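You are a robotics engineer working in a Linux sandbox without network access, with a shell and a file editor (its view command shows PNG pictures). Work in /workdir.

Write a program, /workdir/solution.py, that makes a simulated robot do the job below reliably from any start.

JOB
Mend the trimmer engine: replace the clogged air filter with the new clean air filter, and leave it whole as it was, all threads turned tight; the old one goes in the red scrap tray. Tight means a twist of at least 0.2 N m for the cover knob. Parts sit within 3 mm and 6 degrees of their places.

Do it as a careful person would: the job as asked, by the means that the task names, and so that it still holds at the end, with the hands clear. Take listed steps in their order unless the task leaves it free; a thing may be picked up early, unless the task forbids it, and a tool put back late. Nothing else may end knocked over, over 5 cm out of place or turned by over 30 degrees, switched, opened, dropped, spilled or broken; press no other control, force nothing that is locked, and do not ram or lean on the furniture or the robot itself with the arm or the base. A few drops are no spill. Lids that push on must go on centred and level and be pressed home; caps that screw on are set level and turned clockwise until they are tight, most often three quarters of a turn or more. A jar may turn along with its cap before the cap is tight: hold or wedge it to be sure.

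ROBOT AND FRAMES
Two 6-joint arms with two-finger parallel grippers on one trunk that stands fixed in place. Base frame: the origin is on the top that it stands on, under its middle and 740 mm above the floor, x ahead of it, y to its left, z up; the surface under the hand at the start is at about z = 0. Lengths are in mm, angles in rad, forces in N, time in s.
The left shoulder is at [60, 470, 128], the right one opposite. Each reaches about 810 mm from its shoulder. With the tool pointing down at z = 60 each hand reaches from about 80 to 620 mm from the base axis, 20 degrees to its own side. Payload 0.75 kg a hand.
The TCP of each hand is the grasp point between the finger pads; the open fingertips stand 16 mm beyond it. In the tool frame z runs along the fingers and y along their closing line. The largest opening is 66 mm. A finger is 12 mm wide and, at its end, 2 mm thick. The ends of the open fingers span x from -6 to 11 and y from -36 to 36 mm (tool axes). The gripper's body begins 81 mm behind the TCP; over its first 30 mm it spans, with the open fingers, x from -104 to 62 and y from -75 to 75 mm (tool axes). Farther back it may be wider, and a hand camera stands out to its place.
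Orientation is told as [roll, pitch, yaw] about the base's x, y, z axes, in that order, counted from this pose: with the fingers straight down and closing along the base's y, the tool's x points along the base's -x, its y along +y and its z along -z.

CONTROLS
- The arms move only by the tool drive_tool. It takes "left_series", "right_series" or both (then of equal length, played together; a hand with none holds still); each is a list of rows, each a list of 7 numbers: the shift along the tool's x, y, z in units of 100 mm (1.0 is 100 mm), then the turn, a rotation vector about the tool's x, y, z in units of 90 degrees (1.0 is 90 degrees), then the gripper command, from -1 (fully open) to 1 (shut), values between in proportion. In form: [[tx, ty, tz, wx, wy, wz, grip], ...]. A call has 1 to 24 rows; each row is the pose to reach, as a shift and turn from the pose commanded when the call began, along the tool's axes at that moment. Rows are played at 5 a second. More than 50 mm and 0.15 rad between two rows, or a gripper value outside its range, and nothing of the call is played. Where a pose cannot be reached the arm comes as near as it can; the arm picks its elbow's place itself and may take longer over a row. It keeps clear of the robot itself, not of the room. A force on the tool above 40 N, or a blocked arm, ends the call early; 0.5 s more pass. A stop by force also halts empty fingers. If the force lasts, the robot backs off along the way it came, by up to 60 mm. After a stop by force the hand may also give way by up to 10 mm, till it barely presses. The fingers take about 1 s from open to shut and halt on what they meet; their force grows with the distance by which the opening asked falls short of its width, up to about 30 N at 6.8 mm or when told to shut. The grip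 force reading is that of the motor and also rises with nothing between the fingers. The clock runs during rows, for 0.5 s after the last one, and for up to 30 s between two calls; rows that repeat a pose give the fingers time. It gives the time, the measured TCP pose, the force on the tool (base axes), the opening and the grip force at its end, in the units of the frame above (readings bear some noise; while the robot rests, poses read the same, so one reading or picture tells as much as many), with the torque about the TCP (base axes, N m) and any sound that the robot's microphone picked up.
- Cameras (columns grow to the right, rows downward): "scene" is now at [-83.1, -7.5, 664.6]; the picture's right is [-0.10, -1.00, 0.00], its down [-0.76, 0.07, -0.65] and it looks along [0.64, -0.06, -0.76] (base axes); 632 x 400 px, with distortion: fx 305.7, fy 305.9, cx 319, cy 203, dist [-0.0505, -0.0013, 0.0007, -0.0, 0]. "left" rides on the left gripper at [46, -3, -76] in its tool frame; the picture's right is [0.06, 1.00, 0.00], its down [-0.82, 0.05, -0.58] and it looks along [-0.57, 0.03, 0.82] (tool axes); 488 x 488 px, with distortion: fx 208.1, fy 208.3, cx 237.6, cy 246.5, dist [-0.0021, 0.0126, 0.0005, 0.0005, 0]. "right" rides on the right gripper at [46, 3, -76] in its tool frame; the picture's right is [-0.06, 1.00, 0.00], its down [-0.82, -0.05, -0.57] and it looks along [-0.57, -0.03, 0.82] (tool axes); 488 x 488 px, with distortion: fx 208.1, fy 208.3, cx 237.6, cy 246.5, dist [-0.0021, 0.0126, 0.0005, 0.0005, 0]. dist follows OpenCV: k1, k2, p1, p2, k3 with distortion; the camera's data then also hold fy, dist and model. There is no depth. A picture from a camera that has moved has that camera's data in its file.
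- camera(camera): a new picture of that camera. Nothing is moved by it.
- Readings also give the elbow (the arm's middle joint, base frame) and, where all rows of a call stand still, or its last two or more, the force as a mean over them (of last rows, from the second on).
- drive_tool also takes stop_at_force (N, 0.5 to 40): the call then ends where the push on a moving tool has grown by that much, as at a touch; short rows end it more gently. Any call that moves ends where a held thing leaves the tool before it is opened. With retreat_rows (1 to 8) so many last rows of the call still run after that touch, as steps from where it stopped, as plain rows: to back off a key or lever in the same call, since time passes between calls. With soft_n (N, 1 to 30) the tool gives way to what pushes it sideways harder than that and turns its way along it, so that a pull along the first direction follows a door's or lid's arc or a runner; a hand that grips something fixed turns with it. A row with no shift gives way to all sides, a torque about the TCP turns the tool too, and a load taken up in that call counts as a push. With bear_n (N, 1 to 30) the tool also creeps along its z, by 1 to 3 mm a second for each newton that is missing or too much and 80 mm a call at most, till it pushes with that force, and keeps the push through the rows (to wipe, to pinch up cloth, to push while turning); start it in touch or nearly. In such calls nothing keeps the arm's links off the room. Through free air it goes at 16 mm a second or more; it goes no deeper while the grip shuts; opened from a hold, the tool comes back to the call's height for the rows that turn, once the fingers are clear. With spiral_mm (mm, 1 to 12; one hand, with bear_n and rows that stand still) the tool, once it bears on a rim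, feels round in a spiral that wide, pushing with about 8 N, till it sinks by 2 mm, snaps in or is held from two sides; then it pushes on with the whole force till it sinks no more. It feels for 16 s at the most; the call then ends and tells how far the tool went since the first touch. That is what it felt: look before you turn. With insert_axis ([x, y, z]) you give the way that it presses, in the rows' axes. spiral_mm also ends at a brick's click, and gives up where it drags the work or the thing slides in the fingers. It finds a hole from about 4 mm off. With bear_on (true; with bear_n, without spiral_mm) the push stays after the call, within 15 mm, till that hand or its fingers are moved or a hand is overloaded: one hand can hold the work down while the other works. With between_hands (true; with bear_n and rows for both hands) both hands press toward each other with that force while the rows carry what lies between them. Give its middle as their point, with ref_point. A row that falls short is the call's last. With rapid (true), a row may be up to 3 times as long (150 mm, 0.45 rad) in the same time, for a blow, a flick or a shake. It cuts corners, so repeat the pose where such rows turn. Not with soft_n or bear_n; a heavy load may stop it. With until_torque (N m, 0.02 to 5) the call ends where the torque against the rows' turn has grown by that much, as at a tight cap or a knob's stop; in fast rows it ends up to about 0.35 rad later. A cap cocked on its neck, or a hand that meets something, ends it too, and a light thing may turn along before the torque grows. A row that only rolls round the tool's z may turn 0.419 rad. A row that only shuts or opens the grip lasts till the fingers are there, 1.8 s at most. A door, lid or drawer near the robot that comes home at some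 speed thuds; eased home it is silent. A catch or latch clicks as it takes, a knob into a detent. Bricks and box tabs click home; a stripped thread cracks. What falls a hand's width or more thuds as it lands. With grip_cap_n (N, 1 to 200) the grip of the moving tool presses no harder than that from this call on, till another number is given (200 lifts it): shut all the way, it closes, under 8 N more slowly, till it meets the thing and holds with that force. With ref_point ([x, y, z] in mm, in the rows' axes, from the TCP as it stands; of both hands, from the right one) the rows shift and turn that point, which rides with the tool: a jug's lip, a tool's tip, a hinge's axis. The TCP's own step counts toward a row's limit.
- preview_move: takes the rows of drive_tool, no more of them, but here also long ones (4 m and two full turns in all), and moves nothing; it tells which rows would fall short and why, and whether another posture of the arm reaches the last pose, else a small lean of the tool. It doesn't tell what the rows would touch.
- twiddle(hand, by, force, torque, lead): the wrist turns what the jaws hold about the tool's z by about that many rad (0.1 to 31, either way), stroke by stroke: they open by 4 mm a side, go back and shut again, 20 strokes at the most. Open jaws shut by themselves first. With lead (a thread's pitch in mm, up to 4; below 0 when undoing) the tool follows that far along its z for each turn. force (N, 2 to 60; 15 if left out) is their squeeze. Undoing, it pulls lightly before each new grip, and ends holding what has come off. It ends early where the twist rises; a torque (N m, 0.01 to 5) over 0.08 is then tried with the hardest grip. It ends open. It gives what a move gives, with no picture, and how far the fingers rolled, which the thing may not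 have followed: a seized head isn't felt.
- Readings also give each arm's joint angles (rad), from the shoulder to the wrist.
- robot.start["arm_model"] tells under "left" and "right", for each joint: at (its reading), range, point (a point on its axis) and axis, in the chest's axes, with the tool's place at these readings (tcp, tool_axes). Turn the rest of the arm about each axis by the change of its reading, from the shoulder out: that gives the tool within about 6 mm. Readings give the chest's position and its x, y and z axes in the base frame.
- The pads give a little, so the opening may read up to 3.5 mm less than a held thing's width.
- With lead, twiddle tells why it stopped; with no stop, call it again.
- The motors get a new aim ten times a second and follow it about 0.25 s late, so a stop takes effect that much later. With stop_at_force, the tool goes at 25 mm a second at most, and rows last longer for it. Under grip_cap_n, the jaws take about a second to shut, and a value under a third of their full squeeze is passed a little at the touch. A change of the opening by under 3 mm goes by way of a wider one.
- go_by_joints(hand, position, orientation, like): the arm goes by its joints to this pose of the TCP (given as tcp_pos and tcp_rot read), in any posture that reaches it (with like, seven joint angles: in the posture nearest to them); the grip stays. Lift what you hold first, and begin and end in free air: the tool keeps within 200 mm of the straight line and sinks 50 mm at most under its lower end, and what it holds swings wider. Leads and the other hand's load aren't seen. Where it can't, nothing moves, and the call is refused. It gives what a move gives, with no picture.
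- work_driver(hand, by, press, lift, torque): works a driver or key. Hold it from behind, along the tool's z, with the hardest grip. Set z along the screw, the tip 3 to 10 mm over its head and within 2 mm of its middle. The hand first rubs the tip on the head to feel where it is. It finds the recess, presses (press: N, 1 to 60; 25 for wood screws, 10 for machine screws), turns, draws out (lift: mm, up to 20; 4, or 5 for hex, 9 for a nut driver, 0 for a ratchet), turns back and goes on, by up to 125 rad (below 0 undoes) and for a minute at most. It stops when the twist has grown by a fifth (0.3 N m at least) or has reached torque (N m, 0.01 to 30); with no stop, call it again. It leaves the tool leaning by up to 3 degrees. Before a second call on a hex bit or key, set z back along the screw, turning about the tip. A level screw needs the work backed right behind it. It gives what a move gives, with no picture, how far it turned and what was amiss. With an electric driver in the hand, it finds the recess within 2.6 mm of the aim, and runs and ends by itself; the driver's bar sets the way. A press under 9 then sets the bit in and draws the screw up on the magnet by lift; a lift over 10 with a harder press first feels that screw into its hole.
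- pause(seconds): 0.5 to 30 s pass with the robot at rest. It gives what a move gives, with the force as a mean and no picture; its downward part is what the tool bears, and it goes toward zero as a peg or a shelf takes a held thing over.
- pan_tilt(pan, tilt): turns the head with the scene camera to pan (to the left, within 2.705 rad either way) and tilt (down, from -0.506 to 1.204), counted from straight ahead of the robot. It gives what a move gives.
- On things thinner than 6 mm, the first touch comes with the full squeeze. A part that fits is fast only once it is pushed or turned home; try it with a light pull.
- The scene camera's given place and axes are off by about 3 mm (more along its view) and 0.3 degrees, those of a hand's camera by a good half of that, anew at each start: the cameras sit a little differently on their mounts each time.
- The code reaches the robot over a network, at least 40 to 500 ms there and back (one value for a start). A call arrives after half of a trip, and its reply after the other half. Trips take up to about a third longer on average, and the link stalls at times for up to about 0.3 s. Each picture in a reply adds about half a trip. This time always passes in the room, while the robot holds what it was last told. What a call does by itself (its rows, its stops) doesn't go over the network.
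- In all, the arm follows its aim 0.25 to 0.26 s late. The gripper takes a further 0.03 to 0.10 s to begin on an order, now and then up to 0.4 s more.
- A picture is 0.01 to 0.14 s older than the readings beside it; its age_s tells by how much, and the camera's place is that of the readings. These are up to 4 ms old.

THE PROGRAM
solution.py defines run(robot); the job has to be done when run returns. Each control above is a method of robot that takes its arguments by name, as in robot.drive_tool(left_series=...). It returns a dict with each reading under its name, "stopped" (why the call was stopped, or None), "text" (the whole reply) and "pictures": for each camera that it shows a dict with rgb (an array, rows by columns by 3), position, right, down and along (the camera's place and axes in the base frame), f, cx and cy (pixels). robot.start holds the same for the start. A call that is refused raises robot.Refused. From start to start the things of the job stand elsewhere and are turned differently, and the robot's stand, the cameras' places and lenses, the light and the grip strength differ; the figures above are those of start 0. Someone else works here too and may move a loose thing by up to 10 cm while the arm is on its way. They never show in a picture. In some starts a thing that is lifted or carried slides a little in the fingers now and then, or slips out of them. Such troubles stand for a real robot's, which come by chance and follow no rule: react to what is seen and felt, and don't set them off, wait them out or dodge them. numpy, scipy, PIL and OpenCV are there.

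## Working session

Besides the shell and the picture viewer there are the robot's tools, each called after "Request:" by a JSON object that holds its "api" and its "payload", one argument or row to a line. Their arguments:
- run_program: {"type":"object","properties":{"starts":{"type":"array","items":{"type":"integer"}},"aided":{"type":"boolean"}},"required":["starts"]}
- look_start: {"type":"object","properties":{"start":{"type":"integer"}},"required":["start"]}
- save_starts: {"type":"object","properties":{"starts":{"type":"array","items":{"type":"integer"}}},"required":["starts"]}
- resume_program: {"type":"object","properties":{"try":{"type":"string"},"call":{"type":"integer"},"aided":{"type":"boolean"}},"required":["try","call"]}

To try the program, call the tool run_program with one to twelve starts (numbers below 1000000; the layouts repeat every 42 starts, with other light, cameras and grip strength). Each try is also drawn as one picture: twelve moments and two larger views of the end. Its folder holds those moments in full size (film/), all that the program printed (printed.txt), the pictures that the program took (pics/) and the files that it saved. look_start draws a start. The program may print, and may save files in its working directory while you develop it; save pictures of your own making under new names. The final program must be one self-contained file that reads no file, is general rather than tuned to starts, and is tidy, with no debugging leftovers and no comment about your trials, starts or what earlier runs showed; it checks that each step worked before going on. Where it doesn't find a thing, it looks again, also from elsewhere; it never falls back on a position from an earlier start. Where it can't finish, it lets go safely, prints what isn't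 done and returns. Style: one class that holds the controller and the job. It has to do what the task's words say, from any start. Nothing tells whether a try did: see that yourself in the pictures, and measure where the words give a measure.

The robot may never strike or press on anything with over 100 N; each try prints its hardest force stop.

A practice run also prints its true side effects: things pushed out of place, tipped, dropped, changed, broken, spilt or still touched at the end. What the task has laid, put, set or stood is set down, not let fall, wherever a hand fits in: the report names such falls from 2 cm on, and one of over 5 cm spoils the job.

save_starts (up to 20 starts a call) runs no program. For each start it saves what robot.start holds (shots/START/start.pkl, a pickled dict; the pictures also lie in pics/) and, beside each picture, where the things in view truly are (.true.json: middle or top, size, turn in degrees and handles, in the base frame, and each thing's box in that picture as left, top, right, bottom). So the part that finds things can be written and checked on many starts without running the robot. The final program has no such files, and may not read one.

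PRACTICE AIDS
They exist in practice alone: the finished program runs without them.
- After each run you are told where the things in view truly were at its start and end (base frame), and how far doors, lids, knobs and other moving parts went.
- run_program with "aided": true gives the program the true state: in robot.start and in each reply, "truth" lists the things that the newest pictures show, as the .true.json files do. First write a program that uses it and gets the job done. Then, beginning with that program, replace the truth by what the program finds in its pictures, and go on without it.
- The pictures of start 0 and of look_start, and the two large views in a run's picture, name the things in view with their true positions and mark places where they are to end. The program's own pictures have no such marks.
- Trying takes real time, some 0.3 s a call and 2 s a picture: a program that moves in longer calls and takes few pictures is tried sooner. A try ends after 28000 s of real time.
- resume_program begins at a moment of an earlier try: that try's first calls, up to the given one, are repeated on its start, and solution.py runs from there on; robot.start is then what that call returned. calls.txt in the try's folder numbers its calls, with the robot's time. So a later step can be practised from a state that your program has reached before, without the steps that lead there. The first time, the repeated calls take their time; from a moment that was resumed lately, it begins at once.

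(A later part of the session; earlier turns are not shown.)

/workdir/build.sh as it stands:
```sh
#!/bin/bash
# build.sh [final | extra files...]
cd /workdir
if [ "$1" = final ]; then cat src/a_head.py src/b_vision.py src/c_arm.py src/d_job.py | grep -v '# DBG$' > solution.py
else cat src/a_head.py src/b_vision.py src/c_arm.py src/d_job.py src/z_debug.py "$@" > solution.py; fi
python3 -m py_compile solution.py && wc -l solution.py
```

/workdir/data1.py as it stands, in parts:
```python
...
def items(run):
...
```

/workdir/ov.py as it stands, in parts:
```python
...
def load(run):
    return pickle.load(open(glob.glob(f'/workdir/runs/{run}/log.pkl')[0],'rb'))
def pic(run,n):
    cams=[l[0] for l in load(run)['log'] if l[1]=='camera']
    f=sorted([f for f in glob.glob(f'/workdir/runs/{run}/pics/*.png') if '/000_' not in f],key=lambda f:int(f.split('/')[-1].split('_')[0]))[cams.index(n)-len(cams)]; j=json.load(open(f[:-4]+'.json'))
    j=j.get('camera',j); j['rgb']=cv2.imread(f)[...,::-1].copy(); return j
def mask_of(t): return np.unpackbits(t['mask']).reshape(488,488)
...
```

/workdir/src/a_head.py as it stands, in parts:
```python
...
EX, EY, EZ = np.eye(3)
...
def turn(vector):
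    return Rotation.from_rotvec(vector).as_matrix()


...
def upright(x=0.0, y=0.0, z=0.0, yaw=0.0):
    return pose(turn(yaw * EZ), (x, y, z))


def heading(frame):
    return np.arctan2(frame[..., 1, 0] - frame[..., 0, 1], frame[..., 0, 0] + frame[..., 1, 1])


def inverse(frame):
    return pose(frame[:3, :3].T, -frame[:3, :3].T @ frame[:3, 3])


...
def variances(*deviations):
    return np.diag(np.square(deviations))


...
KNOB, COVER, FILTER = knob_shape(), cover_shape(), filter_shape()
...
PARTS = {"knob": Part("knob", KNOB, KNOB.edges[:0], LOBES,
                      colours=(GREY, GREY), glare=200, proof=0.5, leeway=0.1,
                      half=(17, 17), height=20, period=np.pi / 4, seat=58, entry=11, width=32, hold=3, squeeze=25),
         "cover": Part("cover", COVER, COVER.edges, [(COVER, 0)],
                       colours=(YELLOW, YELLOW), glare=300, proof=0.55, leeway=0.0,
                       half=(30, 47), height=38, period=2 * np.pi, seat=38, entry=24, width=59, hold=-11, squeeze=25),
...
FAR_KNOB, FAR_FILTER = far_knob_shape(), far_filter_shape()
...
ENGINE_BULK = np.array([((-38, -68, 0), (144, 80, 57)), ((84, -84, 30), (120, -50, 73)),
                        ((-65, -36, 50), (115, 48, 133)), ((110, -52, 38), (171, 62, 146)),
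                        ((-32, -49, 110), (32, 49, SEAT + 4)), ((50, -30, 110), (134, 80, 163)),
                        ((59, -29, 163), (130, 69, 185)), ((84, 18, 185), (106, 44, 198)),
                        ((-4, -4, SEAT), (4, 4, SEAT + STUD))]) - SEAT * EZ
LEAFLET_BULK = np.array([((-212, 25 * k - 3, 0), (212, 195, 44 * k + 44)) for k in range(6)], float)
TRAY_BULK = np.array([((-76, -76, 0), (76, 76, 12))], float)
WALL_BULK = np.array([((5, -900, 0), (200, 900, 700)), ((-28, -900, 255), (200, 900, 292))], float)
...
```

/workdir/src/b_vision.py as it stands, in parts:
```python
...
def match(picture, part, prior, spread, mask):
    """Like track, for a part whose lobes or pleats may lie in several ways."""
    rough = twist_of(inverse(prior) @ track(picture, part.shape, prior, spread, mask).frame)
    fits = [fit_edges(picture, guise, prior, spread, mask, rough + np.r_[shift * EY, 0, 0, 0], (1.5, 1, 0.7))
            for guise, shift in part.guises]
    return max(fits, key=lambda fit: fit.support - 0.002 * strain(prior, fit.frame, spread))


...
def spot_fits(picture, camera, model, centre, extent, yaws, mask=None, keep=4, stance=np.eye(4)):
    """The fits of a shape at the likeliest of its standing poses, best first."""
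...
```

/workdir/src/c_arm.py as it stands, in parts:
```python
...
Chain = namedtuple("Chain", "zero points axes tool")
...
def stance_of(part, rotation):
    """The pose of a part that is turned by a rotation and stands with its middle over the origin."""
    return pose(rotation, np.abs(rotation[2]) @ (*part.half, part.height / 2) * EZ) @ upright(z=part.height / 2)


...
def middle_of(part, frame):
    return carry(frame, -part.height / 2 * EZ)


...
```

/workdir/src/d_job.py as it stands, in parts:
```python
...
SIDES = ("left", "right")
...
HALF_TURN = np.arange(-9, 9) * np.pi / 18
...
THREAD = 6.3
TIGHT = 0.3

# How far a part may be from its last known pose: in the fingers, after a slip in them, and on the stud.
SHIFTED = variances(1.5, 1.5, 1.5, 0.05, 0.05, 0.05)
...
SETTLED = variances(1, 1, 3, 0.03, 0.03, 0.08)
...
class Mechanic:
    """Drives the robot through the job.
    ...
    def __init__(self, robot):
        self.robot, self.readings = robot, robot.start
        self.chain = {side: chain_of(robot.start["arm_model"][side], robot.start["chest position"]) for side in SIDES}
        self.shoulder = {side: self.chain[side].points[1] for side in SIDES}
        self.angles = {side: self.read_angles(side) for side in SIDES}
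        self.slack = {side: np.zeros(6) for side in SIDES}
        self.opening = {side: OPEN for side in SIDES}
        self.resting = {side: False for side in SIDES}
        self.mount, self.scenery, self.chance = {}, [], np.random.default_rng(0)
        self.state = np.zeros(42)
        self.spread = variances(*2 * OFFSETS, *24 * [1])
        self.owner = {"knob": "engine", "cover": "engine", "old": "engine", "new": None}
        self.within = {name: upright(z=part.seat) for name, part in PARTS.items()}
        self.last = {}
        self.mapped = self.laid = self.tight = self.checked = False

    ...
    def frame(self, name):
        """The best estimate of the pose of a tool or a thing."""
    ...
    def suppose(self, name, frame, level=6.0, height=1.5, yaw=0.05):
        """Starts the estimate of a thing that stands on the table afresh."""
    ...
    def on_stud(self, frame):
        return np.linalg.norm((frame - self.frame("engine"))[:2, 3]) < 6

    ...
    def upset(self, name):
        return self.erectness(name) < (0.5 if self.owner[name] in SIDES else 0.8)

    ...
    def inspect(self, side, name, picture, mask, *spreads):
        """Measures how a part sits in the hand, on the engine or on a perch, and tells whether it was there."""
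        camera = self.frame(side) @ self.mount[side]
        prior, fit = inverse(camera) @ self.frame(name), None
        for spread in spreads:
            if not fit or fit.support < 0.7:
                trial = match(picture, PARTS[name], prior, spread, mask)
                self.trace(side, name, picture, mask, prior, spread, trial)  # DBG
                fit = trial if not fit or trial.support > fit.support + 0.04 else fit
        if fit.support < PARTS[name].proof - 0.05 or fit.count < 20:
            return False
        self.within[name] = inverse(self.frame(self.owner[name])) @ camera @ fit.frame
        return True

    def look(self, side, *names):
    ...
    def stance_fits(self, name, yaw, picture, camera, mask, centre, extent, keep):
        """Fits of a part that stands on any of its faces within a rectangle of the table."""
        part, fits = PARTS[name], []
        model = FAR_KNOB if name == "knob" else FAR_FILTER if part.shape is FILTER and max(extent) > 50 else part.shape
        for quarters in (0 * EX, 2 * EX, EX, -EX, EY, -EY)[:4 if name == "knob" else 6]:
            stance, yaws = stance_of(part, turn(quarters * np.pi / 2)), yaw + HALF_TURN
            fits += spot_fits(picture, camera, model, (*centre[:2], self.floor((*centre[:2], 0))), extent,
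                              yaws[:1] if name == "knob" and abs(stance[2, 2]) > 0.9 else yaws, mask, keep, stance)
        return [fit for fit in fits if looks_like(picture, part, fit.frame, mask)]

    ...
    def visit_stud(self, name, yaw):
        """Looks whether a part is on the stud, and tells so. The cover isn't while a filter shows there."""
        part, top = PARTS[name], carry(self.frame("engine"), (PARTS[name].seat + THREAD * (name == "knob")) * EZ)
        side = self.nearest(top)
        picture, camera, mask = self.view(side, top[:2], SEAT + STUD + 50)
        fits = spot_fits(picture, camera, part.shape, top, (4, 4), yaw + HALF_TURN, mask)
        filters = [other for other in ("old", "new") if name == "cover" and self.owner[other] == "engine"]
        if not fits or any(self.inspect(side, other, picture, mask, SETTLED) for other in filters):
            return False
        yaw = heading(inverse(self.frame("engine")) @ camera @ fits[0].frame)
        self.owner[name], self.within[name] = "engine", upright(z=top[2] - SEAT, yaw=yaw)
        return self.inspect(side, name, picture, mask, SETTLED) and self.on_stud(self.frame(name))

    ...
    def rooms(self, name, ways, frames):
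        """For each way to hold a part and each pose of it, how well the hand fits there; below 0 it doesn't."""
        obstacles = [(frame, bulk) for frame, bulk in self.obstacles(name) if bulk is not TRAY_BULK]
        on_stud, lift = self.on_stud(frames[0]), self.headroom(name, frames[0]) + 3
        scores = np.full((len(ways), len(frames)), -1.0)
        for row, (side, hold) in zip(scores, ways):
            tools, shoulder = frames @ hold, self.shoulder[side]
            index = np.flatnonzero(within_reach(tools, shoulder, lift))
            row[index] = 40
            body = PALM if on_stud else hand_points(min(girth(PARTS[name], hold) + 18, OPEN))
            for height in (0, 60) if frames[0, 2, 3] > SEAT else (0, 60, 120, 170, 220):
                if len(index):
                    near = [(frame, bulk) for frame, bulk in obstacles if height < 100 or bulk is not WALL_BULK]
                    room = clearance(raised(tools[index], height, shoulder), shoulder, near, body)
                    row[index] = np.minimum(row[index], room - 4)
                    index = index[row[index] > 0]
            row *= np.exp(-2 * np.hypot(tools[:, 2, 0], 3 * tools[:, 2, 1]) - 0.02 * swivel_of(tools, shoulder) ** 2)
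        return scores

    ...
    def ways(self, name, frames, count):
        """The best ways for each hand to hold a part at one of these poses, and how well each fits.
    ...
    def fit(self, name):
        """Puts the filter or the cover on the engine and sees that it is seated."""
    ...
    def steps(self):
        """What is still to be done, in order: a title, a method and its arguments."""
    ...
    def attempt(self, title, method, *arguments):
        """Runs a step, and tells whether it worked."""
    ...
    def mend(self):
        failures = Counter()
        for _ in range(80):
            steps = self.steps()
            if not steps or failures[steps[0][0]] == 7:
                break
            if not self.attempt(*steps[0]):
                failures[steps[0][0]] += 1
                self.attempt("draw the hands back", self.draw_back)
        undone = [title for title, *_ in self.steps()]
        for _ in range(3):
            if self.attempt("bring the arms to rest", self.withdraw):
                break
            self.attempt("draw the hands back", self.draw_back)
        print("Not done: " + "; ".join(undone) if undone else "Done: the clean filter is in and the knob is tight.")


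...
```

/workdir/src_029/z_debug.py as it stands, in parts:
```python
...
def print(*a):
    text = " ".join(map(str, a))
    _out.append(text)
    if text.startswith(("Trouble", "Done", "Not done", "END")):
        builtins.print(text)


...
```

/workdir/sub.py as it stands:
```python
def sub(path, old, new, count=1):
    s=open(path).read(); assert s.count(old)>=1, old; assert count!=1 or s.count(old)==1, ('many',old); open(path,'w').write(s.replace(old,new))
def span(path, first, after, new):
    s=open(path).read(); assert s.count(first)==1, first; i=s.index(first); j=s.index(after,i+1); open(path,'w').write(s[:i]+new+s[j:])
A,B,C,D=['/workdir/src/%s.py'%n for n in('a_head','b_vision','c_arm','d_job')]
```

```bash
cd /workdir && cat > a19.py <<'E'
from ov import *
exec(open('src/d_job.py').read())
import time
def restore(run,n):
    L=load(run); m=Mechanic.__new__(Mechanic); n=min(k for k in L['snaps'] if k>=n); m.__dict__.update(pickle.loads(L['snaps'][n]))
    m.chain={k:Chain(*v) for k,v in m.chain.items()}; m.scenery=[(f,{1:TRAY_BULK,2:WALL_BULK}.get(len(b),LEAFLET_BULK)) for f,b in m.scenery]; m.daring=0
    return m
if __name__=='__main__':
  E0=ENGINE_BULK.copy(); L0=LEAFLET_BULK.copy()
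  for run,n,name,fr in(('032_start155',112,'old',upright(340,63,22,np.radians(158))),('032_start157',141,'old',None)):
    m=restore(run,n)
    if fr is not None: m.suppose(name,fr)
    for s in(0,3,6,9):
        ENGINE_BULK[:]=E0+s*np.array([[1],[-1]]); LEAFLET_BULK[:]=L0+s*np.array([[1],[-1]])
        w,sc=m.ways(name,m.frame(name)[None],60); print(run,s,len(w),sc.max() if len(w) else 0,[(a,h[:3,2].round(2)) for a,h in w[:2]])
E
python3 a19.py; cat > a20.py <<'E'
from ov import *
run='032_start155'; L=load(run)
t=[t for t in L['traces'] if t['owner']=='note'][-1]; c=pic(run,t['n']); part=PARTS['old']; mask=mask_of(t); C=t['camera']
print(t['middle'],C[:3,3])
for q in(0,2):
    st=stance_of(part,turn(q*np.pi/2*EX))
    for model in(FILTER,FAR_FILTER):
        fits=spot_fits(c,C,model,(*t['middle'][:2],0),(25,25),t['yaw']+np.arange(-9,9)*np.pi/18,mask,2,st)
        for f in fits:
            g=match(c,part,f.frame,variances(4,4,4,.03,.03,.03),mask); print(q,model is FILTER,round(f.support,2),round(g.support,2),g.count,middle_of(part,C@g.frame),round(np.degrees(heading(C@g.frame))))
E
python3 a20.py
```

```text
032_start155 0 31 2.675248395866585 [('left', array([ 0.19,  0.34, -0.92])), ('left', array([ 0.19,  0.2 , -0.96]))]
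032_start155 3 36 3.4463223379713495 [('left', array([ 0.19,  0.2 , -0.96])), ('left', array([ 0.  ,  0.34, -0.94]))]
032_start155 6 2 3.005896924351553 [('left', array([ 0.  ,  0.34, -0.94])), ('left', array([ 0.  ,  0.48, -0.88]))]
032_start155 9 2 4.42124967156174 [('left', array([ 0.  ,  0.34, -0.94])), ('left', array([ 0.  ,  0.48, -0.88]))]
032_start157 0 0 0 []
032_start157 3 3 0.26985865881272497 [('right', array([-0.34, -0.2 , -0.92])), ('right', array([-0.32, -0.34, -0.88]))]
032_start157 6 4 0.6605479967940109 [('right', array([-0.34, -0.2 , -0.92])), ('right', array([-0.32, -0.34, -0.88]))]
032_start157 9 10 1.1207542606548206 [('right', array([-0.34, -0.2 , -0.92])), ('right', array([-0.32, -0.34, -0.88]))]
[341.77  73.54   9.24] [300.78 127.44 291.93]
0 True 0.44 0.44 172 [345.19  69.02  11.23] -103
0 True 0.34 0.36 194 [324.96  72.29  11.39] -78
0 False 0.66 0.84 180 [345.11  69.39  12.04] -21
0 False 0.49 0.4 170 [344.81  54.67  10.53] -110
2 True 0.78 0.85 130 [345.31  70.5    2.1 ] -157
2 True 0.49 0.5 96 [331.92  89.86  15.58] 152
2 False 0.68 0.85 130 [345.2   70.72   3.23] -146
2 False 0.6 0.84 130 [345.17  70.85   3.63] -135
```

```bash
cd /workdir && python3 - <<'E'
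from sub import *
sub(D,'''        model = FAR_KNOB if name == "knob" else FAR_FILTER if part.shape is FILTER and max(extent) > 50 else part.shape
        for quarters in (0 * EX, 2 * EX, EX, -EX, EY, -EY)[:4 if name == "knob" else 6]:
            stance, yaws = stance_of(part, turn(quarters * np.pi / 2)), yaw + HALF_TURN
''','''        model = FAR_KNOB if name == "knob" else FAR_FILTER if part.shape is FILTER and max(extent) > 50 else part.shape
        trials = [(model, quarters) for quarters in (0 * EX, 2 * EX, EX, -EX, EY, -EY)[:4 if name == "knob" else 6]]
        for model, quarters in trials + [(FAR_FILTER, 0 * EX)] * (model is FILTER):
            stance, yaws = stance_of(part, turn(quarters * np.pi / 2)), yaw + HALF_TURN
''')
sub(D,"room - 4)","room - self.margin)")
sub(D,"        self.last = {}\n","        self.last, self.margin = {}, MARGIN\n")
sub(D,"TIGHT = 0.3\n","TIGHT = 0.3\nMARGIN = 4.0  # The room that a hand keeps from things, unless a step has failed twice with it.\n")
sub(D,'''                break
            if not self.attempt(*steps[0]):''','''                break
            self.margin = MARGIN if failures[steps[0][0]] < 2 else MARGIN / 8
            if not self.attempt(*steps[0]):''')
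sub(D,"(0.5 if self.owner[name] in SIDES else 0.8)","(0.5 if self.owner[name] in SIDES else 0.9)")
E
for f in runs/03[12]_*/debug.txt runs/02[89]_*/debug.txt; do awk -v f=${f:5:12} '/^\[visit_stud cover/{on=1;s="";next} on&&/^    p[0-9]* (cover|old|new)\/engine/{s=s" "substr($2,1,3)" "$4"/"$6} on&&/^(\[|STEP|Done|   places)/{print f,s,(/^Done/?$6" "$7" "$8" "$9" "$10" "$11" "$12" "$13:"-"); on=0}' $f; done | cut -c1-110
```

```text
031_start217  old 0.38/197 cov 0.84/155 -
032_start142  old 0.11/171 cov 0.81/181 true [-0. -7. 19.] 0 est engine 8.0
032_start142  new 0.82/171 -
032_start144  old 0.23/142 cov 0.88/149 true [ 1. -2. 19.] 0 est engine
032_start144  new 0.92/170 -
032_start148  old 0.33/174 cov 0.45/152 -
032_start148  old 0.27/164 cov 0.42/133 -
032_start148  old 0.27/174 cov 0.52/137 true [-0. 39. 28.] 29 est engine 39.0
032_start151  old 0.14/174 cov 0.85/179 true [ 4. -1. 19.] 0 est engine
032_start151  new 0.83/173 -
032_start152  old 0.23/167 cov 0.41/152 -
032_start152  old 0.24/168 cov 0.50/145 -
032_start152  old 0.85/168 -
032_start153  old 0.45/170 cov 0.45/179 -
032_start153  old 0.47/170 cov 0.42/180 -
032_start154  new 0.18/175 cov 0.84/168 true [ 2. -3. 19.] 0 est engine
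032_start156  new 0.87/197 -
032_start157  old 0.78/172 -
032_start158  old 0.44/174 cov 0.37/174 -
032_start158  old 0.41/172 cov 0.43/177 -
032_start159  old 0.13/171 cov 0.89/185 true [-6. 1. 19.] 0 est engine 6.0
028_start131  cov 0.61/137 true [ 79. 189. -119.] 0 est engine
028_start132  cov 0.55/152 true [-210. -52. -119.] 0 est engine 258.0
028_start132  cov 0.58/134 true [-212. -52. -119.] 0 est engine 260.0
028_start133  cov 0.87/137 true [ 5. -1. 19.] 0 est engine
028_start134  cov 0.57/152 true [ 68. 267. -119.] 0 est engine
028_start134  cov 0.60/144 true [ 66. 266. -119.] 0 est engine
028_start135  cov 0.62/172 true [ 62. 275. -119.] 0 est engine
028_start136  cov 0.88/170 true [ 2. 3. 19.] 0 est engine
028_start137  cov 0.49/170 -
028_start137  cov 0.77/185 true [-1. 3. 19.] 0 est engine 3.0
028_start138  cov 0.57/168 true [ 56. 232. -119.] 0 est engine
028_start139  cov 0.86/149 true [-4. -2. 19.] 0 est engine 4.0
028_start139  cov 0.87/170 true [-1. 0. 19.] 0 est engine 2.0
028_start140  cov 0.80/177 true [ 4. -6. 19.] 0 est engine
029_start142  old 0.77/171 -
029_start142  new 0.77/171 -
029_start143  old 0.84/168 -
029_start144  old 0.35/170 cov 0.42/137 -
029_start144  new 0.92/169 -
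029_start145  old 0.38/181 cov 0.86/137 true [-2. 2. 19.] 0 est engine 2.0
029_start145  new 0.33/168 cov 0.87/144 true [-2. 2. 19.] 0 est engine 3.0
029_start146  old 0.47/164 cov 0.49/134 -
029_start146  old 0.90/166 -
029_start146  new 0.88/166 -
029_start148  old 0.78/174 -
029_start149  old 0.13/173 cov 0.85/182 true [ 1. -1. 19.] 0 est engine
029_start150  old 0.32/171 cov 0.27/156 -
029_start151  new 0.83/173 -
029_start152  old 0.25/171 cov 0.87/156 true [ 1. -2. 18.] 0 est engine
029_start153  old 0.88/171 -
```

```bash
cd /workdir && python3 - <<'E'
from sub import *
sub(D,'''        """Measures how a part sits in the hand, on the engine or on a perch, and tells whether it was there."""''',
'''        """Measures how a part sits in the hand, on the engine or on a perch; gives the support, or 0 if it's gone."""''')
sub(D,'''fit.count < 20:
            return False
        self.within[name] = inverse(self.frame(self.owner[name])) @ camera @ fit.frame
        return True
''','''fit.count < 20:
            return 0
        self.within[name] = inverse(self.frame(self.owner[name])) @ camera @ fit.frame
        return fit.support
''')
sub(D,"return self.inspect(side, name, picture, mask, SETTLED) and self.on_stud(self.frame(name))","return self.inspect(side, name, picture, mask, SETTLED) > 0.67 and self.on_stud(self.frame(name))")
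E
./build.sh && awk 'length>120' src/[a-d]_*.py | grep -v '# DBG$'; python3 mock.py 28 | cut -c1-150
```

```text
2108 solution.py
Done: the clean filter is in and the knob is tight.
28 l 0.00 5.3 kL>470,230 cL>490,130 oL0.48>206,-181 nL>233,134 cL>233,134 kL>233,134 t200 42 (21, 'left', None, array([ 199., -167.,  113.]))
```

Request:
{"api": "run_program", "payload": {
  "starts": [224,225,226,227,228,229,230,231,232,233,234,235]
}}

```text
start 224: the program ran to its end; ended at 211 s after 92 calls; force stops 0; side effects: none; picture: runs/033_start224/film.png
truly, at the start (base frame, mm): trimmer engine middle [157.0, 5.0, 99.0], turned -93.0 degrees; clean air filter middle [318.0, 88.0, 11.0], turned 52.0 degrees; filter cover middle [162.0, 58.0, 157.0], turned -93.0 degrees; cover knob middle [162.0, 58.0, 186.0], turned -93.0 degrees; scrap tray top [205.0, -291.0, 4.0], turned -72.0 degrees; red scrap tray middle [205.0, -291.0, 6.0], turned -72.0 degrees; blue spares tray middle [330.0, 244.0, 6.0], turned -79.0 degrees; engine leaflet middle [512.0, -353.0, 133.0], turned -96.0 degrees
truly, at the end (base frame, mm): trimmer engine middle [156.0, 27.0, 99.0], turned -94.0 degrees; clean air filter middle [318.0, 88.0, 11.0], turned 52.0 degrees; filter cover middle [162.0, 80.0, 157.0], turned -94.0 degrees; cover knob middle [162.0, 80.0, 192.0], turned -123.0 degrees; scrap tray top [205.0, -291.0, 4.0], turned -72.0 degrees; red scrap tray middle [205.0, -291.0, 6.0], turned -72.0 degrees; engine leaflet middle [512.0, -353.0, 133.0], turned -96.0 degrees; blue spares tray middle [330.0, 244.0, 6.0], turned -79.0 degrees; blue t-shirt middle [346.0, 646.0, 2.0], its own corners (two of the hem, then the upper outer ends) [[179.0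, 415.0, 2.0], [512.0, 415.0, 2.0], [598.0, 761.0, 3.0], [93.0, 761.0, 3.0]], the middle of its top edge [346.0, 849.0, 2.0], 100% lying open
Trouble when trying to lay the knob aside: the knob has left the fingers
Trouble when trying to turn the knob over: no hand can get at the knob
Trouble when trying to turn the knob over: no hand can get at the knob
Trouble when trying to turn the knob over: no hand can get at the knob
Trouble when trying to turn the knob over: no hand can get at the knob
Trouble when trying to turn the knob over: no hand can get at the knob
Trouble when trying to turn the knob over: no hand can get at the knob
Trouble when trying to turn the knob over: no hand can get at the knob
Not done: turn the knob over; lay the knob aside; lay the cover aside; put the clogged filter in the red tray; fit the clean filter; fit the cover; start the knob on its thread; tighten the knob; check the red tray
END t 211.1 calls 92 cpu 60

start 225: the program ran to its end; ended at 591 s after 285 calls; force stops 0; side effects: none; picture: runs/033_start225/film.png
truly, at the start (base frame, mm): trimmer engine middle [293.0, 14.0, 99.0], turned -77.0 degrees; clean air filter middle [236.0, 206.0, 11.0], turned -67.0 degrees; filter cover middle [283.0, 66.0, 157.0], turned -77.0 degrees; cover knob middle [283.0, 66.0, 186.0], turned -77.0 degrees; scrap tray top [326.0, -237.0, 4.0], turned -115.0 degrees; blue spares tray middle [269.0, 329.0, 6.0], turned -65.0 degrees; engine leaflet middle [567.0, -322.0, 133.0], turned -90.0 degrees; red scrap tray middle [326.0, -237.0, 6.0], turned -115.0 degrees
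truly, at the end (base frame, mm): trimmer engine middle [294.0, 18.0, 99.0], turned -76.0 degrees; filter cover middle [283.0, 70.0, 157.0], turned -75.0 degrees; cover knob middle [283.0, 69.0, 186.0], turned 164.0 degrees; clogged air filter middle [322.0, -240.0, 15.0], turned -69.0 degrees; scrap tray top [326.0, -236.0, 4.0], turned -115.0 degrees; blue spares tray middle [272.0, 323.0, 6.0], turned -68.0 degrees; red scrap tray middle [326.0, -236.0, 6.0], turned -115.0 degrees; engine leaflet middle [567.0, -322.0, 133.0], turned -90.0 degrees; blue t-shirt middle [396.0, 696.0, 2.0], its own corners (two of the hem, then the upper outer ends) [[229.0, 465.0, 2.0], [562.0, 465.0, 2.0], [648.0, 811.0, 3.0], [144.0, 811.0, 3.0]], the middle of its top edge [396.0, 899.0, 2.0], 100% lying open
Done: the clean filter is in and the knob is tight.
END t 590.4 calls 285 cpu 62

start 226: the program ran to its end; ended at 627 s after 350 calls; force stops 0; side effects: none; picture: runs/033_start226/film.png
truly, at the start (base frame, mm): trimmer engine middle [175.0, -18.0, 99.0], turned -78.0 degrees; clean air filter middle [253.0, 244.0, 15.0], turned -172.0 degrees; filter cover middle [166.0, 34.0, 157.0], turned -78.0 degrees; cover knob middle [166.0, 34.0, 186.0], turned -78.0 degrees; scrap tray top [221.0, -319.0, 4.0], turned -71.0 degrees; blue spares tray middle [288.0, 254.0, 6.0], turned -67.0 degrees; red scrap tray middle [221.0, -319.0, 6.0], turned -71.0 degrees; engine leaflet middle [488.0, -344.0, 133.0], turned -88.0 degrees
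truly, at the end (base frame, mm): trimmer engine middle [175.0, -18.0, 99.0], turned -78.0 degrees; filter cover middle [165.0, 34.0, 157.0], turned -78.0 degrees; cover knob middle [166.0, 35.0, 186.0], turned 163.0 degrees; clogged air filter middle [216.0, -320.0, 15.0], turned -26.0 degrees; scrap tray top [221.0, -319.0, 4.0], turned -71.0 degrees; engine leaflet middle [488.0, -344.0, 133.0], turned -88.0 degrees; red scrap tray middle [221.0, -319.0, 6.0], turned -71.0 degrees; blue spares tray middle [288.0, 254.0, 6.0], turned -67.0 degrees; blue t-shirt middle [346.0, 646.0, 2.0], its own corners (two of the hem, then the upper outer ends) [[179.0, 415.0, 2.0], [512.0, 415.0, 2.0], [598.0, 761.0, 3.0], [94.0, 761.0, 3.0]], the middle of its top edge [346.0, 849.0, 2.0], 100% lying open
Trouble when trying to lay the cover aside: the hand doesn't come to rest over the cover
Done: the clean filter is in and the knob is tight.
END t 627.1 calls 350 cpu 64

start 227: the program ran to its end; ended at 526 s after 305 calls; force stops 0; side effects: none; picture: runs/033_start227/film.png
truly, at the start (base frame, mm): trimmer engine middle [198.0, 32.0, 99.0], turned -104.0 degrees; clean air filter middle [377.0, 159.0, 11.0], turned 56.0 degrees; filter cover middle [213.0, 83.0, 157.0], turned -104.0 degrees; cover knob middle [213.0, 83.0, 186.0], turned -104.0 degrees; scrap tray top [332.0, -211.0, 4.0], turned -82.0 degrees; red scrap tray middle [332.0, -211.0, 6.0], turned -82.0 degrees; blue spares tray middle [351.0, 336.0, 6.0], turned -96.0 degrees; engine leaflet middle [607.0, -271.0, 133.0], turned -86.0 degrees
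truly, at the end (base frame, mm): trimmer engine middle [201.0, 33.0, 99.0], turned -105.0 degrees; filter cover middle [216.0, 85.0, 157.0], turned -105.0 degrees; cover knob middle [217.0, 84.0, 186.0], turned 132.0 degrees; clogged air filter middle [331.0, -216.0, 15.0], turned 99.0 degrees; scrap tray top [332.0, -210.0, 4.0], turned -82.0 degrees; blue spares tray middle [351.0, 336.0, 6.0], turned -96.0 degrees; red scrap tray middle [332.0, -210.0, 6.0], turned -82.0 degrees; engine leaflet middle [607.0, -271.0, 133.0], turned -86.0 degrees
Done: the clean filter is in and the knob is tight.
END t 526.1 calls 305 cpu 64

start 228: the program ran to its end; ended at 611 s after 385 calls; force stops 0; side effects: none; picture: runs/033_start228/film.png
truly, at the start (base frame, mm): trimmer engine middle [300.0, 24.0, 99.0], turned -92.0 degrees; clean air filter middle [296.0, 204.0, 11.0], turned -19.0 degrees; filter cover middle [304.0, 77.0, 157.0], turned -92.0 degrees; cover knob middle [304.0, 77.0, 186.0], turned -92.0 degrees; scrap tray top [261.0, -247.0, 4.0], turned -78.0 degrees; red scrap tray middle [261.0, -247.0, 6.0], turned -78.0 degrees; engine leaflet middle [525.0, -271.0, 133.0], turned -92.0 degrees; blue spares tray middle [332.0, 375.0, 6.0], turned -58.0 degrees
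truly, at the end (base frame, mm): trimmer engine middle [304.0, 32.0, 99.0], turned -90.0 degrees; filter cover middle [306.0, 85.0, 157.0], turned 90.0 degrees; cover knob middle [306.0, 85.0, 186.0], turned 149.0 degrees; clogged air filter middle [256.0, -254.0, 15.0], turned 12.0 degrees; scrap tray top [261.0, -247.0, 4.0], turned -78.0 degrees; blue spares tray middle [332.0, 375.0, 6.0], turned -58.0 degrees; red scrap tray middle [261.0, -247.0, 6.0], turned -78.0 degrees; engine leaflet middle [525.0, -271.0, 133.0], turned -92.0 degrees; blue t-shirt middle [346.0, 746.0, 2.0], its own corners (two of the hem, then the upper outer ends) [[179.0, 515.0, 2.0], [512.0, 515.0, 2.0], [598.0, 861.0, 3.0], [94.0, 861.0, 3.0]], the middle of its top edge [346.0, 949.0, 2.0], 100% lying open
Trouble when trying to fit the cover: the cover has left the fingers
Done: the clean filter is in and the knob is tight.
END t 610.7 calls 385 cpu 90

start 229: the program ran to its end; ended at 471 s after 281 calls; force stops 0; side effects: none; picture: runs/033_start229/film.png
truly, at the start (base frame, mm): trimmer engine middle [215.0, 10.0, 99.0], turned -131.0 degrees; clean air filter middle [341.0, 345.0, 15.0], turned -143.0 degrees; filter cover middle [251.0, 49.0, 157.0], turned -131.0 degrees; cover knob middle [251.0, 49.0, 186.0], turned -131.0 degrees; scrap tray top [266.0, -266.0, 4.0], turned -90.0 degrees; blue spares tray middle [333.0, 312.0, 6.0], turned -64.0 degrees; red scrap tray middle [266.0, -266.0, 6.0], turned -90.0 degrees; engine leaflet middle [556.0, -205.0, 133.0], turned -97.0 degrees
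truly, at the end (base frame, mm): trimmer engine middle [215.0, 11.0, 99.0], turned -131.0 degrees; filter cover middle [250.0, 50.0, 157.0], turned -131.0 degrees; cover knob middle [251.0, 50.0, 186.0], turned 104.0 degrees; clogged air filter middle [264.0, -268.0, 15.0], turned 90.0 degrees; scrap tray top [266.0, -266.0, 4.0], turned -90.0 degrees; blue spares tray middle [333.0, 313.0, 6.0], turned -64.0 degrees; red scrap tray middle [266.0, -266.0, 6.0], turned -90.0 degrees; blue t-shirt middle [396.0, 696.0, 2.0], its own corners (two of the hem, then the upper outer ends) [[229.0, 465.0, 2.0], [562.0, 465.0, 2.0], [648.0, 811.0, 3.0], [144.0, 811.0, 3.0]], the middle of its top edge [396.0, 899.0, 2.0], 100% lying open; engine leaflet middle [556.0, -205.0, 133.0], turned -97.0 degrees
Trouble when trying to fit the cover: the cover isn't where it was
Done: the clean filter is in and the knob is tight.
END t 470.8 calls 281 cpu 60

start 230: the program ran to its end; ended at 517 s after 313 calls; force stops 0; side effects: none; picture: runs/033_start230/film.png
truly, at the start (base frame, mm): trimmer engine middle [213.0, 52.0, 99.0], turned -105.0 degrees; clean air filter middle [293.0, 329.0, 15.0], turned 40.0 degrees; filter cover middle [229.0, 103.0, 157.0], turned -105.0 degrees; cover knob middle [229.0, 103.0, 186.0], turned -105.0 degrees; scrap tray top [271.0, -208.0, 4.0], turned -103.0 degrees; blue spares tray middle [312.0, 339.0, 6.0], turned -77.0 degrees; engine leaflet middle [537.0, -272.0, 133.0], turned -95.0 degrees; red scrap tray middle [271.0, -208.0, 6.0], turned -103.0 degrees
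truly, at the end (base frame, mm): trimmer engine middle [213.0, 54.0, 99.0], turned -104.0 degrees; filter cover middle [228.0, 106.0, 157.0], turned -104.0 degrees; cover knob middle [228.0, 105.0, 186.0], turned 117.0 degrees; clogged air filter middle [274.0, -212.0, 15.0], turned 122.0 degrees; scrap tray top [271.0, -208.0, 4.0], turned -103.0 degrees; blue spares tray middle [312.0, 339.0, 6.0], turned -77.0 degrees; red scrap tray middle [271.0, -208.0, 6.0], turned -103.0 degrees; engine leaflet middle [537.0, -272.0, 133.0], turned -95.0 degrees
Trouble when trying to start the knob on its thread: the knob isn't where it was
Done: the clean filter is in and the knob is tight.
END t 516.9 calls 313 cpu 65

start 231: the program ran to its end; ended at 562 s after 321 calls; force stops 0; side effects: none; picture: runs/033_start231/film.png
truly, at the start (base frame, mm): trimmer engine middle [237.0, 38.0, 99.0], turned -101.0 degrees; clean air filter middle [387.0, 335.0, 15.0], turned 56.0 degrees; filter cover middle [250.0, 89.0, 157.0], turned -101.0 degrees; cover knob middle [250.0, 89.0, 186.0], turned -101.0 degrees; scrap tray top [315.0, -233.0, 4.0], turned -76.0 degrees; blue spares tray middle [408.0, 332.0, 6.0], turned -81.0 degrees; engine leaflet middle [560.0, -283.0, 133.0], turned -95.0 degrees; red scrap tray middle [315.0, -233.0, 6.0], turned -76.0 degrees
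truly, at the end (base frame, mm): trimmer engine middle [238.0, 43.0, 99.0], turned -100.0 degrees; filter cover middle [250.0, 95.0, 157.0], turned -100.0 degrees; cover knob middle [250.0, 94.0, 186.0], turned 99.0 degrees; clogged air filter middle [310.0, -238.0, 15.0], turned 104.0 degrees; scrap tray top [315.0, -233.0, 4.0], turned -76.0 degrees; blue spares tray middle [408.0, 332.0, 6.0], turned -81.0 degrees; red scrap tray middle [315.0, -233.0, 6.0], turned -76.0 degrees; engine leaflet middle [560.0, -283.0, 133.0], turned -95.0 degrees; blue t-shirt middle [396.0, 696.0, 2.0], its own corners (two of the hem, then the upper outer ends) [[229.0, 465.0, 2.0], [562.0, 465.0, 2.0], [648.0, 811.0, 3.0], [144.0, 811.0, 3.0]], the middle of its top edge [396.0, 899.0, 2.0], 100% lying open
Done: the clean filter is in and the knob is tight.
END t 562.0 calls 321 cpu 63

start 232: the program ran to its end; ended at 608 s after 319 calls; force stops 0; side effects: none; picture: runs/033_start232/film.png
truly, at the start (base frame, mm): trimmer engine middle [258.0, 32.0, 99.0], turned -82.0 degrees; clean air filter middle [247.0, 302.0, 15.0], turned -90.0 degrees; filter cover middle [253.0, 85.0, 157.0], turned -82.0 degrees; cover knob middle [253.0, 85.0, 186.0], turned -82.0 degrees; scrap tray top [221.0, -227.0, 4.0], turned -101.0 degrees; blue spares tray middle [287.0, 292.0, 6.0], turned -56.0 degrees; engine leaflet middle [506.0, -288.0, 133.0], turned -93.0 degrees; red scrap tray middle [221.0, -227.0, 6.0], turned -101.0 degrees
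truly, at the end (base frame, mm): trimmer engine middle [259.0, 32.0, 99.0], turned -82.0 degrees; filter cover middle [252.0, 85.0, 157.0], turned -82.0 degrees; cover knob middle [253.0, 85.0, 186.0], turned 46.0 degrees; clogged air filter middle [219.0, -228.0, 15.0], turned 168.0 degrees; scrap tray top [221.0, -227.0, 4.0], turned -101.0 degrees; blue spares tray middle [287.0, 292.0, 6.0], turned -56.0 degrees; engine leaflet middle [506.0, -288.0, 133.0], turned -93.0 degrees; red scrap tray middle [221.0, -227.0, 6.0], turned -101.0 degrees; blue t-shirt middle [346.0, 746.0, 2.0], its own corners (two of the hem, then the upper outer ends) [[179.0, 515.0, 2.0], [512.0, 515.0, 2.0], [598.0, 861.0, 3.0], [94.0, 861.0, 3.0]], the middle of its top edge [346.0, 949.0, 2.0], 100% lying open
Done: the clean filter is in and the knob is tight.
END t 607.5 calls 319 cpu 63

start 233: the program ran to its end; ended at 491 s after 289 calls; force stops 0; side effects: none; picture: runs/033_start233/film.png
truly, at the start (base frame, mm): trimmer engine middle [208.0, 9.0, 99.0], turned -84.0 degrees; clean air filter middle [397.0, 310.0, 15.0], turned -149.0 degrees; filter cover middle [204.0, 62.0, 157.0], turned -84.0 degrees; cover knob middle [204.0, 62.0, 186.0], turned -84.0 degrees; scrap tray top [318.0, -243.0, 4.0], turned -76.0 degrees; blue spares tray middle [373.0, 323.0, 6.0], turned -126.0 degrees; engine leaflet middle [555.0, -314.0, 133.0], turned -94.0 degrees; red scrap tray middle [318.0, -243.0, 6.0], turned -76.0 degrees
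truly, at the end (base frame, mm): trimmer engine middle [207.0, 9.0, 99.0], turned -84.0 degrees; filter cover middle [203.0, 62.0, 157.0], turned -83.0 degrees; cover knob middle [204.0, 62.0, 186.0], turned 154.0 degrees; clogged air filter middle [316.0, -245.0, 15.0], turned -76.0 degrees; scrap tray top [318.0, -243.0, 4.0], turned -76.0 degrees; blue spares tray middle [373.0, 323.0, 6.0], turned -126.0 degrees; red scrap tray middle [318.0, -243.0, 6.0], turned -76.0 degrees; engine leaflet middle [555.0, -314.0, 133.0], turned -94.0 degrees; blue t-shirt middle [396.0, 696.0, 2.0], its own corners (two of the hem, then the upper outer ends) [[229.0, 465.0, 2.0], [562.0, 465.0, 2.0], [648.0, 811.0, 3.0], [144.0, 811.0, 3.0]], the middle of its top edge [396.0, 899.0, 2.0], 100% lying open
Done: the clean filter is in and the knob is tight.
END t 491.4 calls 289 cpu 56

start 234: the program ran to its end; ended at 516 s after 307 calls; force stops 0; side effects: none; picture: runs/033_start234/film.png
truly, at the start (base frame, mm): trimmer engine middle [183.0, 78.0, 99.0], turned -94.0 degrees; clean air filter middle [280.0, 304.0, 15.0], turned -163.0 degrees; filter cover middle [189.0, 130.0, 157.0], turned -94.0 degrees; cover knob middle [189.0, 130.0, 186.0], turned -94.0 degrees; scrap tray top [228.0, -178.0, 4.0], turned -102.0 degrees; blue spares tray middle [247.0, 316.0, 6.0], turned -85.0 degrees; engine leaflet middle [506.0, -283.0, 133.0], turned -85.0 degrees; red scrap tray middle [228.0, -178.0, 6.0], turned -102.0 degrees
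truly, at the end (base frame, mm): trimmer engine middle [184.0, 82.0, 99.0], turned -92.0 degrees; filter cover middle [188.0, 135.0, 157.0], turned -92.0 degrees; cover knob middle [188.0, 135.0, 186.0], turned 135.0 degrees; clogged air filter middle [222.0, -185.0, 15.0], turned 78.0 degrees; scrap tray top [228.0, -178.0, 4.0], turned -102.0 degrees; blue spares tray middle [247.0, 316.0, 6.0], turned -85.0 degrees; engine leaflet middle [506.0, -283.0, 133.0], turned -85.0 degrees; red scrap tray middle [228.0, -178.0, 6.0], turned -102.0 degrees; blue t-shirt middle [346.0, 746.0, 2.0], its own corners (two of the hem, then the upper outer ends) [[179.0, 515.0, 2.0], [512.0, 515.0, 2.0], [598.0, 861.0, 3.0], [94.0, 861.0, 3.0]], the middle of its top edge [346.0, 949.0, 2.0], 100% lying open
Done: the clean filter is in and the knob is tight.
END t 516.3 calls 307 cpu 63

start 235: the program ran to its end; ended at 559 s after 278 calls; force stops 0; side effects: none; picture: runs/033_start235/film.png
truly, at the start (base frame, mm): trimmer engine middle [158.0, -6.0, 99.0], turned -90.0 degrees; clean air filter middle [302.0, 153.0, 11.0], turned -111.0 degrees; filter cover middle [159.0, 47.0, 157.0], turned -90.0 degrees; cover knob middle [159.0, 47.0, 186.0], turned -90.0 degrees; scrap tray top [215.0, -233.0, 4.0], turned -98.0 degrees; red scrap tray middle [215.0, -233.0, 6.0], turned -98.0 degrees; engine leaflet middle [491.0, -242.0, 133.0], turned -83.0 degrees; blue spares tray middle [280.0, 319.0, 6.0], turned -73.0 degrees
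truly, at the end (base frame, mm): trimmer engine middle [159.0, -3.0, 99.0], turned -88.0 degrees; filter cover middle [159.0, 50.0, 157.0], turned -88.0 degrees; cover knob middle [159.0, 50.0, 186.0], turned 155.0 degrees; clogged air filter middle [210.0, -236.0, 15.0], turned 82.0 degrees; scrap tray top [215.0, -233.0, 4.0], turned -98.0 degrees; blue spares tray middle [280.0, 319.0, 6.0], turned -73.0 degrees; red scrap tray middle [215.0, -233.0, 6.0], turned -98.0 degrees; engine leaflet middle [491.0, -242.0, 133.0], turned -83.0 degrees; blue t-shirt middle [346.0, 696.0, 2.0], its own corners (two of the hem, then the upper outer ends) [[179.0, 465.0, 2.0], [512.0, 465.0, 2.0], [598.0, 811.0, 3.0], [93.0, 811.0, 3.0]], the middle of its top edge [346.0, 899.0, 2.0], 100% lying open
Done: the clean filter is in and the knob is tight.
END t 559.0 calls 278 cpu 53
```

```bash
cd /workdir && f=runs/033_start224/debug.txt; grep -n "spin" $f | cut -c1-150 | tail -8; n=$(grep -n "Trouble" $f | head -1 | cut -d: -f1); sed -n "$((n-26)),$((n+32))p" $f | cut -c1-200
```

```text
46:    s40 t81 spin -5.30 F [2.9, -7.6, 1.9] M [0.23, 0.07, -0.02] w 50.5 j6 -2.569 z 202.3 
51:    s44 t88 spin 5.31 F [-1.1, 4.0, 0.4] M [0.13, 0.19, 0.01] w 33.2 j6 2.719 z 204.8 
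52:    s46 t93 spin -5.30 F [0.4, 1.4, 0.1] M [0.23, -0.01, -0.01] w 49.9 j6 -2.564 z 204.1 
57:    s50 t101 spin 5.30 F [1.3, -2.7, 3.9] M [0.17, 0.04, -0.03] w 31.8 j6 2.705 z 202.9 
58:    s52 t106 spin -5.30 F [-0.3, 4.4, -2.1] M [-0.15, -0.06, 0.0] w 49.8 j6 -2.576 z 201.0 
63:    s56 t113 spin 5.31 F [-2.5, 8.1, 0.0] M [-0.18, 0.14, -0.03] w 30.4 j6 2.716 z 204.0 
65:    s59 t119 spin -5.30 F [-1.4, 2.2, -2.7] M [0.0, -0.07, 0.01] w 49.8 j6 -2.571 z 207.2 
70:    s63 t127 spin 5.30 F [0.4, -4.0, 0.1] M [0.03, 0.03, -0.07] w 31.9 j6 2.712 z 206.6 
    p53 engine/ sup 0.86 n 186 strain 0 [ 0.06 -0.08  0.11] [-0.02  0.01  0.04]
    p53 knob/engine sup 0.92 n 62 strain 0 [-0.08 -0.28 -0.06] [-0.07 -0.08  2.7 ]
      = knob [-0.08 -0.28  3.9 ] [-0.07 -0.07] yaw 2.7
    d54 t108 l to [168.  60. 203.] err [-0.26  0.33 -0.23] [-0.01 -0.03  0.33] F [-1.8, 8.7, -4.1] w 49.8 n 1 
    s56 t113 spin 5.31 F [-2.5, 8.1, 0.0] M [-0.18, 0.14, -0.03] w 30.4 j6 2.716 z 204.0 
    d57 t114 l to [168.  60. 208.] err [ 0.1  -0.09 -3.41] [-0.11 -0.27 -0.31] F [-1.8, 8.7, -7.1] w 30.4 n 2 
    s59 t119 spin -5.30 F [-1.4, 2.2, -2.7] M [0.0, -0.07, 0.01] w 49.8 j6 -2.571 z 207.2 
    p60 engine/ sup 0.85 n 193 strain 0 [-0.05 -0.09  0.01] [0.02 0.03 0.04]
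    p60 knob/engine sup 0.96 n 62 strain 1 [-0.05 -0.22 -0.04] [-0.16 -0.15  3.22]
      = knob [-0.05 -0.22  4.7 ] [-0.17 -0.14] yaw 3.2
    d61 t121 l to [168.  60. 204.] err [-0.27 -0.01  2.2 ] [-0.13  0.31  0.47] F [3.1, -11.8, 3.4] w 49.8 n 1 
    s63 t127 spin 5.30 F [0.4, -4.0, 0.1] M [0.03, 0.03, -0.07] w 31.9 j6 2.712 z 206.6 
    d64 t128 l to [168.  60. 210.] err [ 0.01  0.5  -1.79] [-0.05 -0.21 -0.26] F [-1.8, 7.3, -17.3] w 31.6 n 2 
    d65 t130 l to [168.  60. 214.] err [ 0.21  1.02 -2.93] [-0.3  -0.34 -0.07] F [-0.8, 3.1, -20.8] w 30.9 n 3 
[lift_off left knob] n=65 t=130
    d66 t131 l to [168.  61. 217.] err [-1.8   0.36 -1.96] [-0.11 -0.27 -0.07] F [-2.6, 8.1, -25.0] w 30.9 n 2 
    p67 knob/left sup 0.69 n 47 strain 12 [ 0.05 -1.52 -4.85] [-1.7  -1.18 -0.59]
    p67 knob/left sup 0.73 n 46 strain 3 [ 0.23 -0.23 -5.59] [ -4.98   2.9  -10.28]
    wide 0.6 0.69
    p67 engine/ sup 0.60 n 158 strain 10 [-1.55 -1.1   0.59] [-0.12  0.22 -0.32]
      = knob [-0.21 -1.03 10.35] [-5.27  2.63] yaw 72.1 inhand [ 0.23 -0.23  8.59] [-4.69 -3.33]
STEP lay the knob aside at n=67 t=131 cpu=18 wall=200
[plan knob] n=67 t=131
   -> ['left', ([-1.0, -1.0, 9.0], 30, [0.04, 0.09]), ([470.0, 290.0, 20.0], -113, [0.0, 0.0]), True] 0.3s
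[set_down knob] n=67 t=131
    ! 68 ['stopped in row 4 (left hand): the held thing left the tool; the commanded pose is now the measured one']
Trouble when trying to lay the knob aside: the knob has left the fingers
STEP draw the hands back at n=68 t=135 cpu=18 wall=205
[draw_back ] n=68 t=135
    d70 t138 l to [167.  58. 300.] err [ 0.12  0.84 -0.8 ] [0.1  0.09 0.11] F [-2.1, 10.3, -7.0] w 65.6 n 4 
STEP find the knob at n=70 t=138 cpu=18 wall=208
[search knob] n=70 t=138
[visit_stud knob] n=70 t=138
    d72 t145 l to [162.  80. 237.] err [-0.82  0.07 -0.11] [-0.06 -0.17  0.16] F [2.9, -11.6, 4.9] w 65.6 n 23 
    wide 0.49 0.51
    p73 engine/ sup 0.49 n 374 strain 29 [-5.6  -1.78 -2.11] [-0.33  0.9  -0.21]
    p73 knob/engine sup 0.48 n 63 strain 4 [-0.37 -1.16 -3.77] [-0.42  0.24 -3.92]
    d74 t148 l to [144. 144. 216.] err [-0.04  1.17 -0.2 ] [0.18 0.   0.07] F [0.2, -1.1, 3.8] w 65.6 n 4 
    wide 0.49 0.49
    p75 engine/ sup 0.49 n 406 strain 7 [-1.84 -0.1  -1.49] [-0.18  0.11  0.14]
   places [(0.47, array([122.,  97.]), array([-0.,  1., -0.])), (0.41, array([112., 101.]), array([-0., -0.,  1.])), (0.36, array([111.,  95.]), array([-0.,  1., -0.])), (0.34, array([289., 175.]), ar
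[visit knob] n=75 t=148
    d76 t152 l to [107. 196. 135.] err [-0.37  0.27  0.87] [-0.14 -0.24 -0.04] F [1.9, -7.0, 1.3] w 65.6 n 4 
    wide 0.49 0.48
    p77 engine/ sup 0.49 n 305 strain 16 [-0.57  0.65  2.68] [-0.26 -0.52 -0.05]
   stances 0.41/61@[-0. -0.  1.] 0.50/68@[ 0.  1. -0.] 0.43/80@[ 0.  1. -0.] 0.57/63@[-0. -1.  0.] 0.47/63@[-0. -1.  0.]
   tilted [0.64 0.62 0.63 0.61 0.65 0.64]
   flat 0.56 0.64 0
STEP turn the knob over at n=77 t=152 cpu=27 wall=234
[shove knob] n=77 t=152
Trouble when trying to turn the knob over: no hand can get at the knob
STEP draw the hands back at n=77 t=152 cpu=32 wall=243
[draw_back ] n=77 t=152
    d79 t166 l to [107. 199. 194.] err [-0.53  0.55  1.15] [-0.08 -0.26  0.35] F [-0.7, -1.1, -4.2] w 65.6 n 6 
STEP turn the knob over at n=79 t=166 cpu=32 wall=252
[shove knob] n=79 t=166
Trouble when trying to turn the knob over: no hand can get at the knob
STEP draw the hands back at n=79 t=166 cpu=36 wall=258
[draw_back ] n=79 t=166
```

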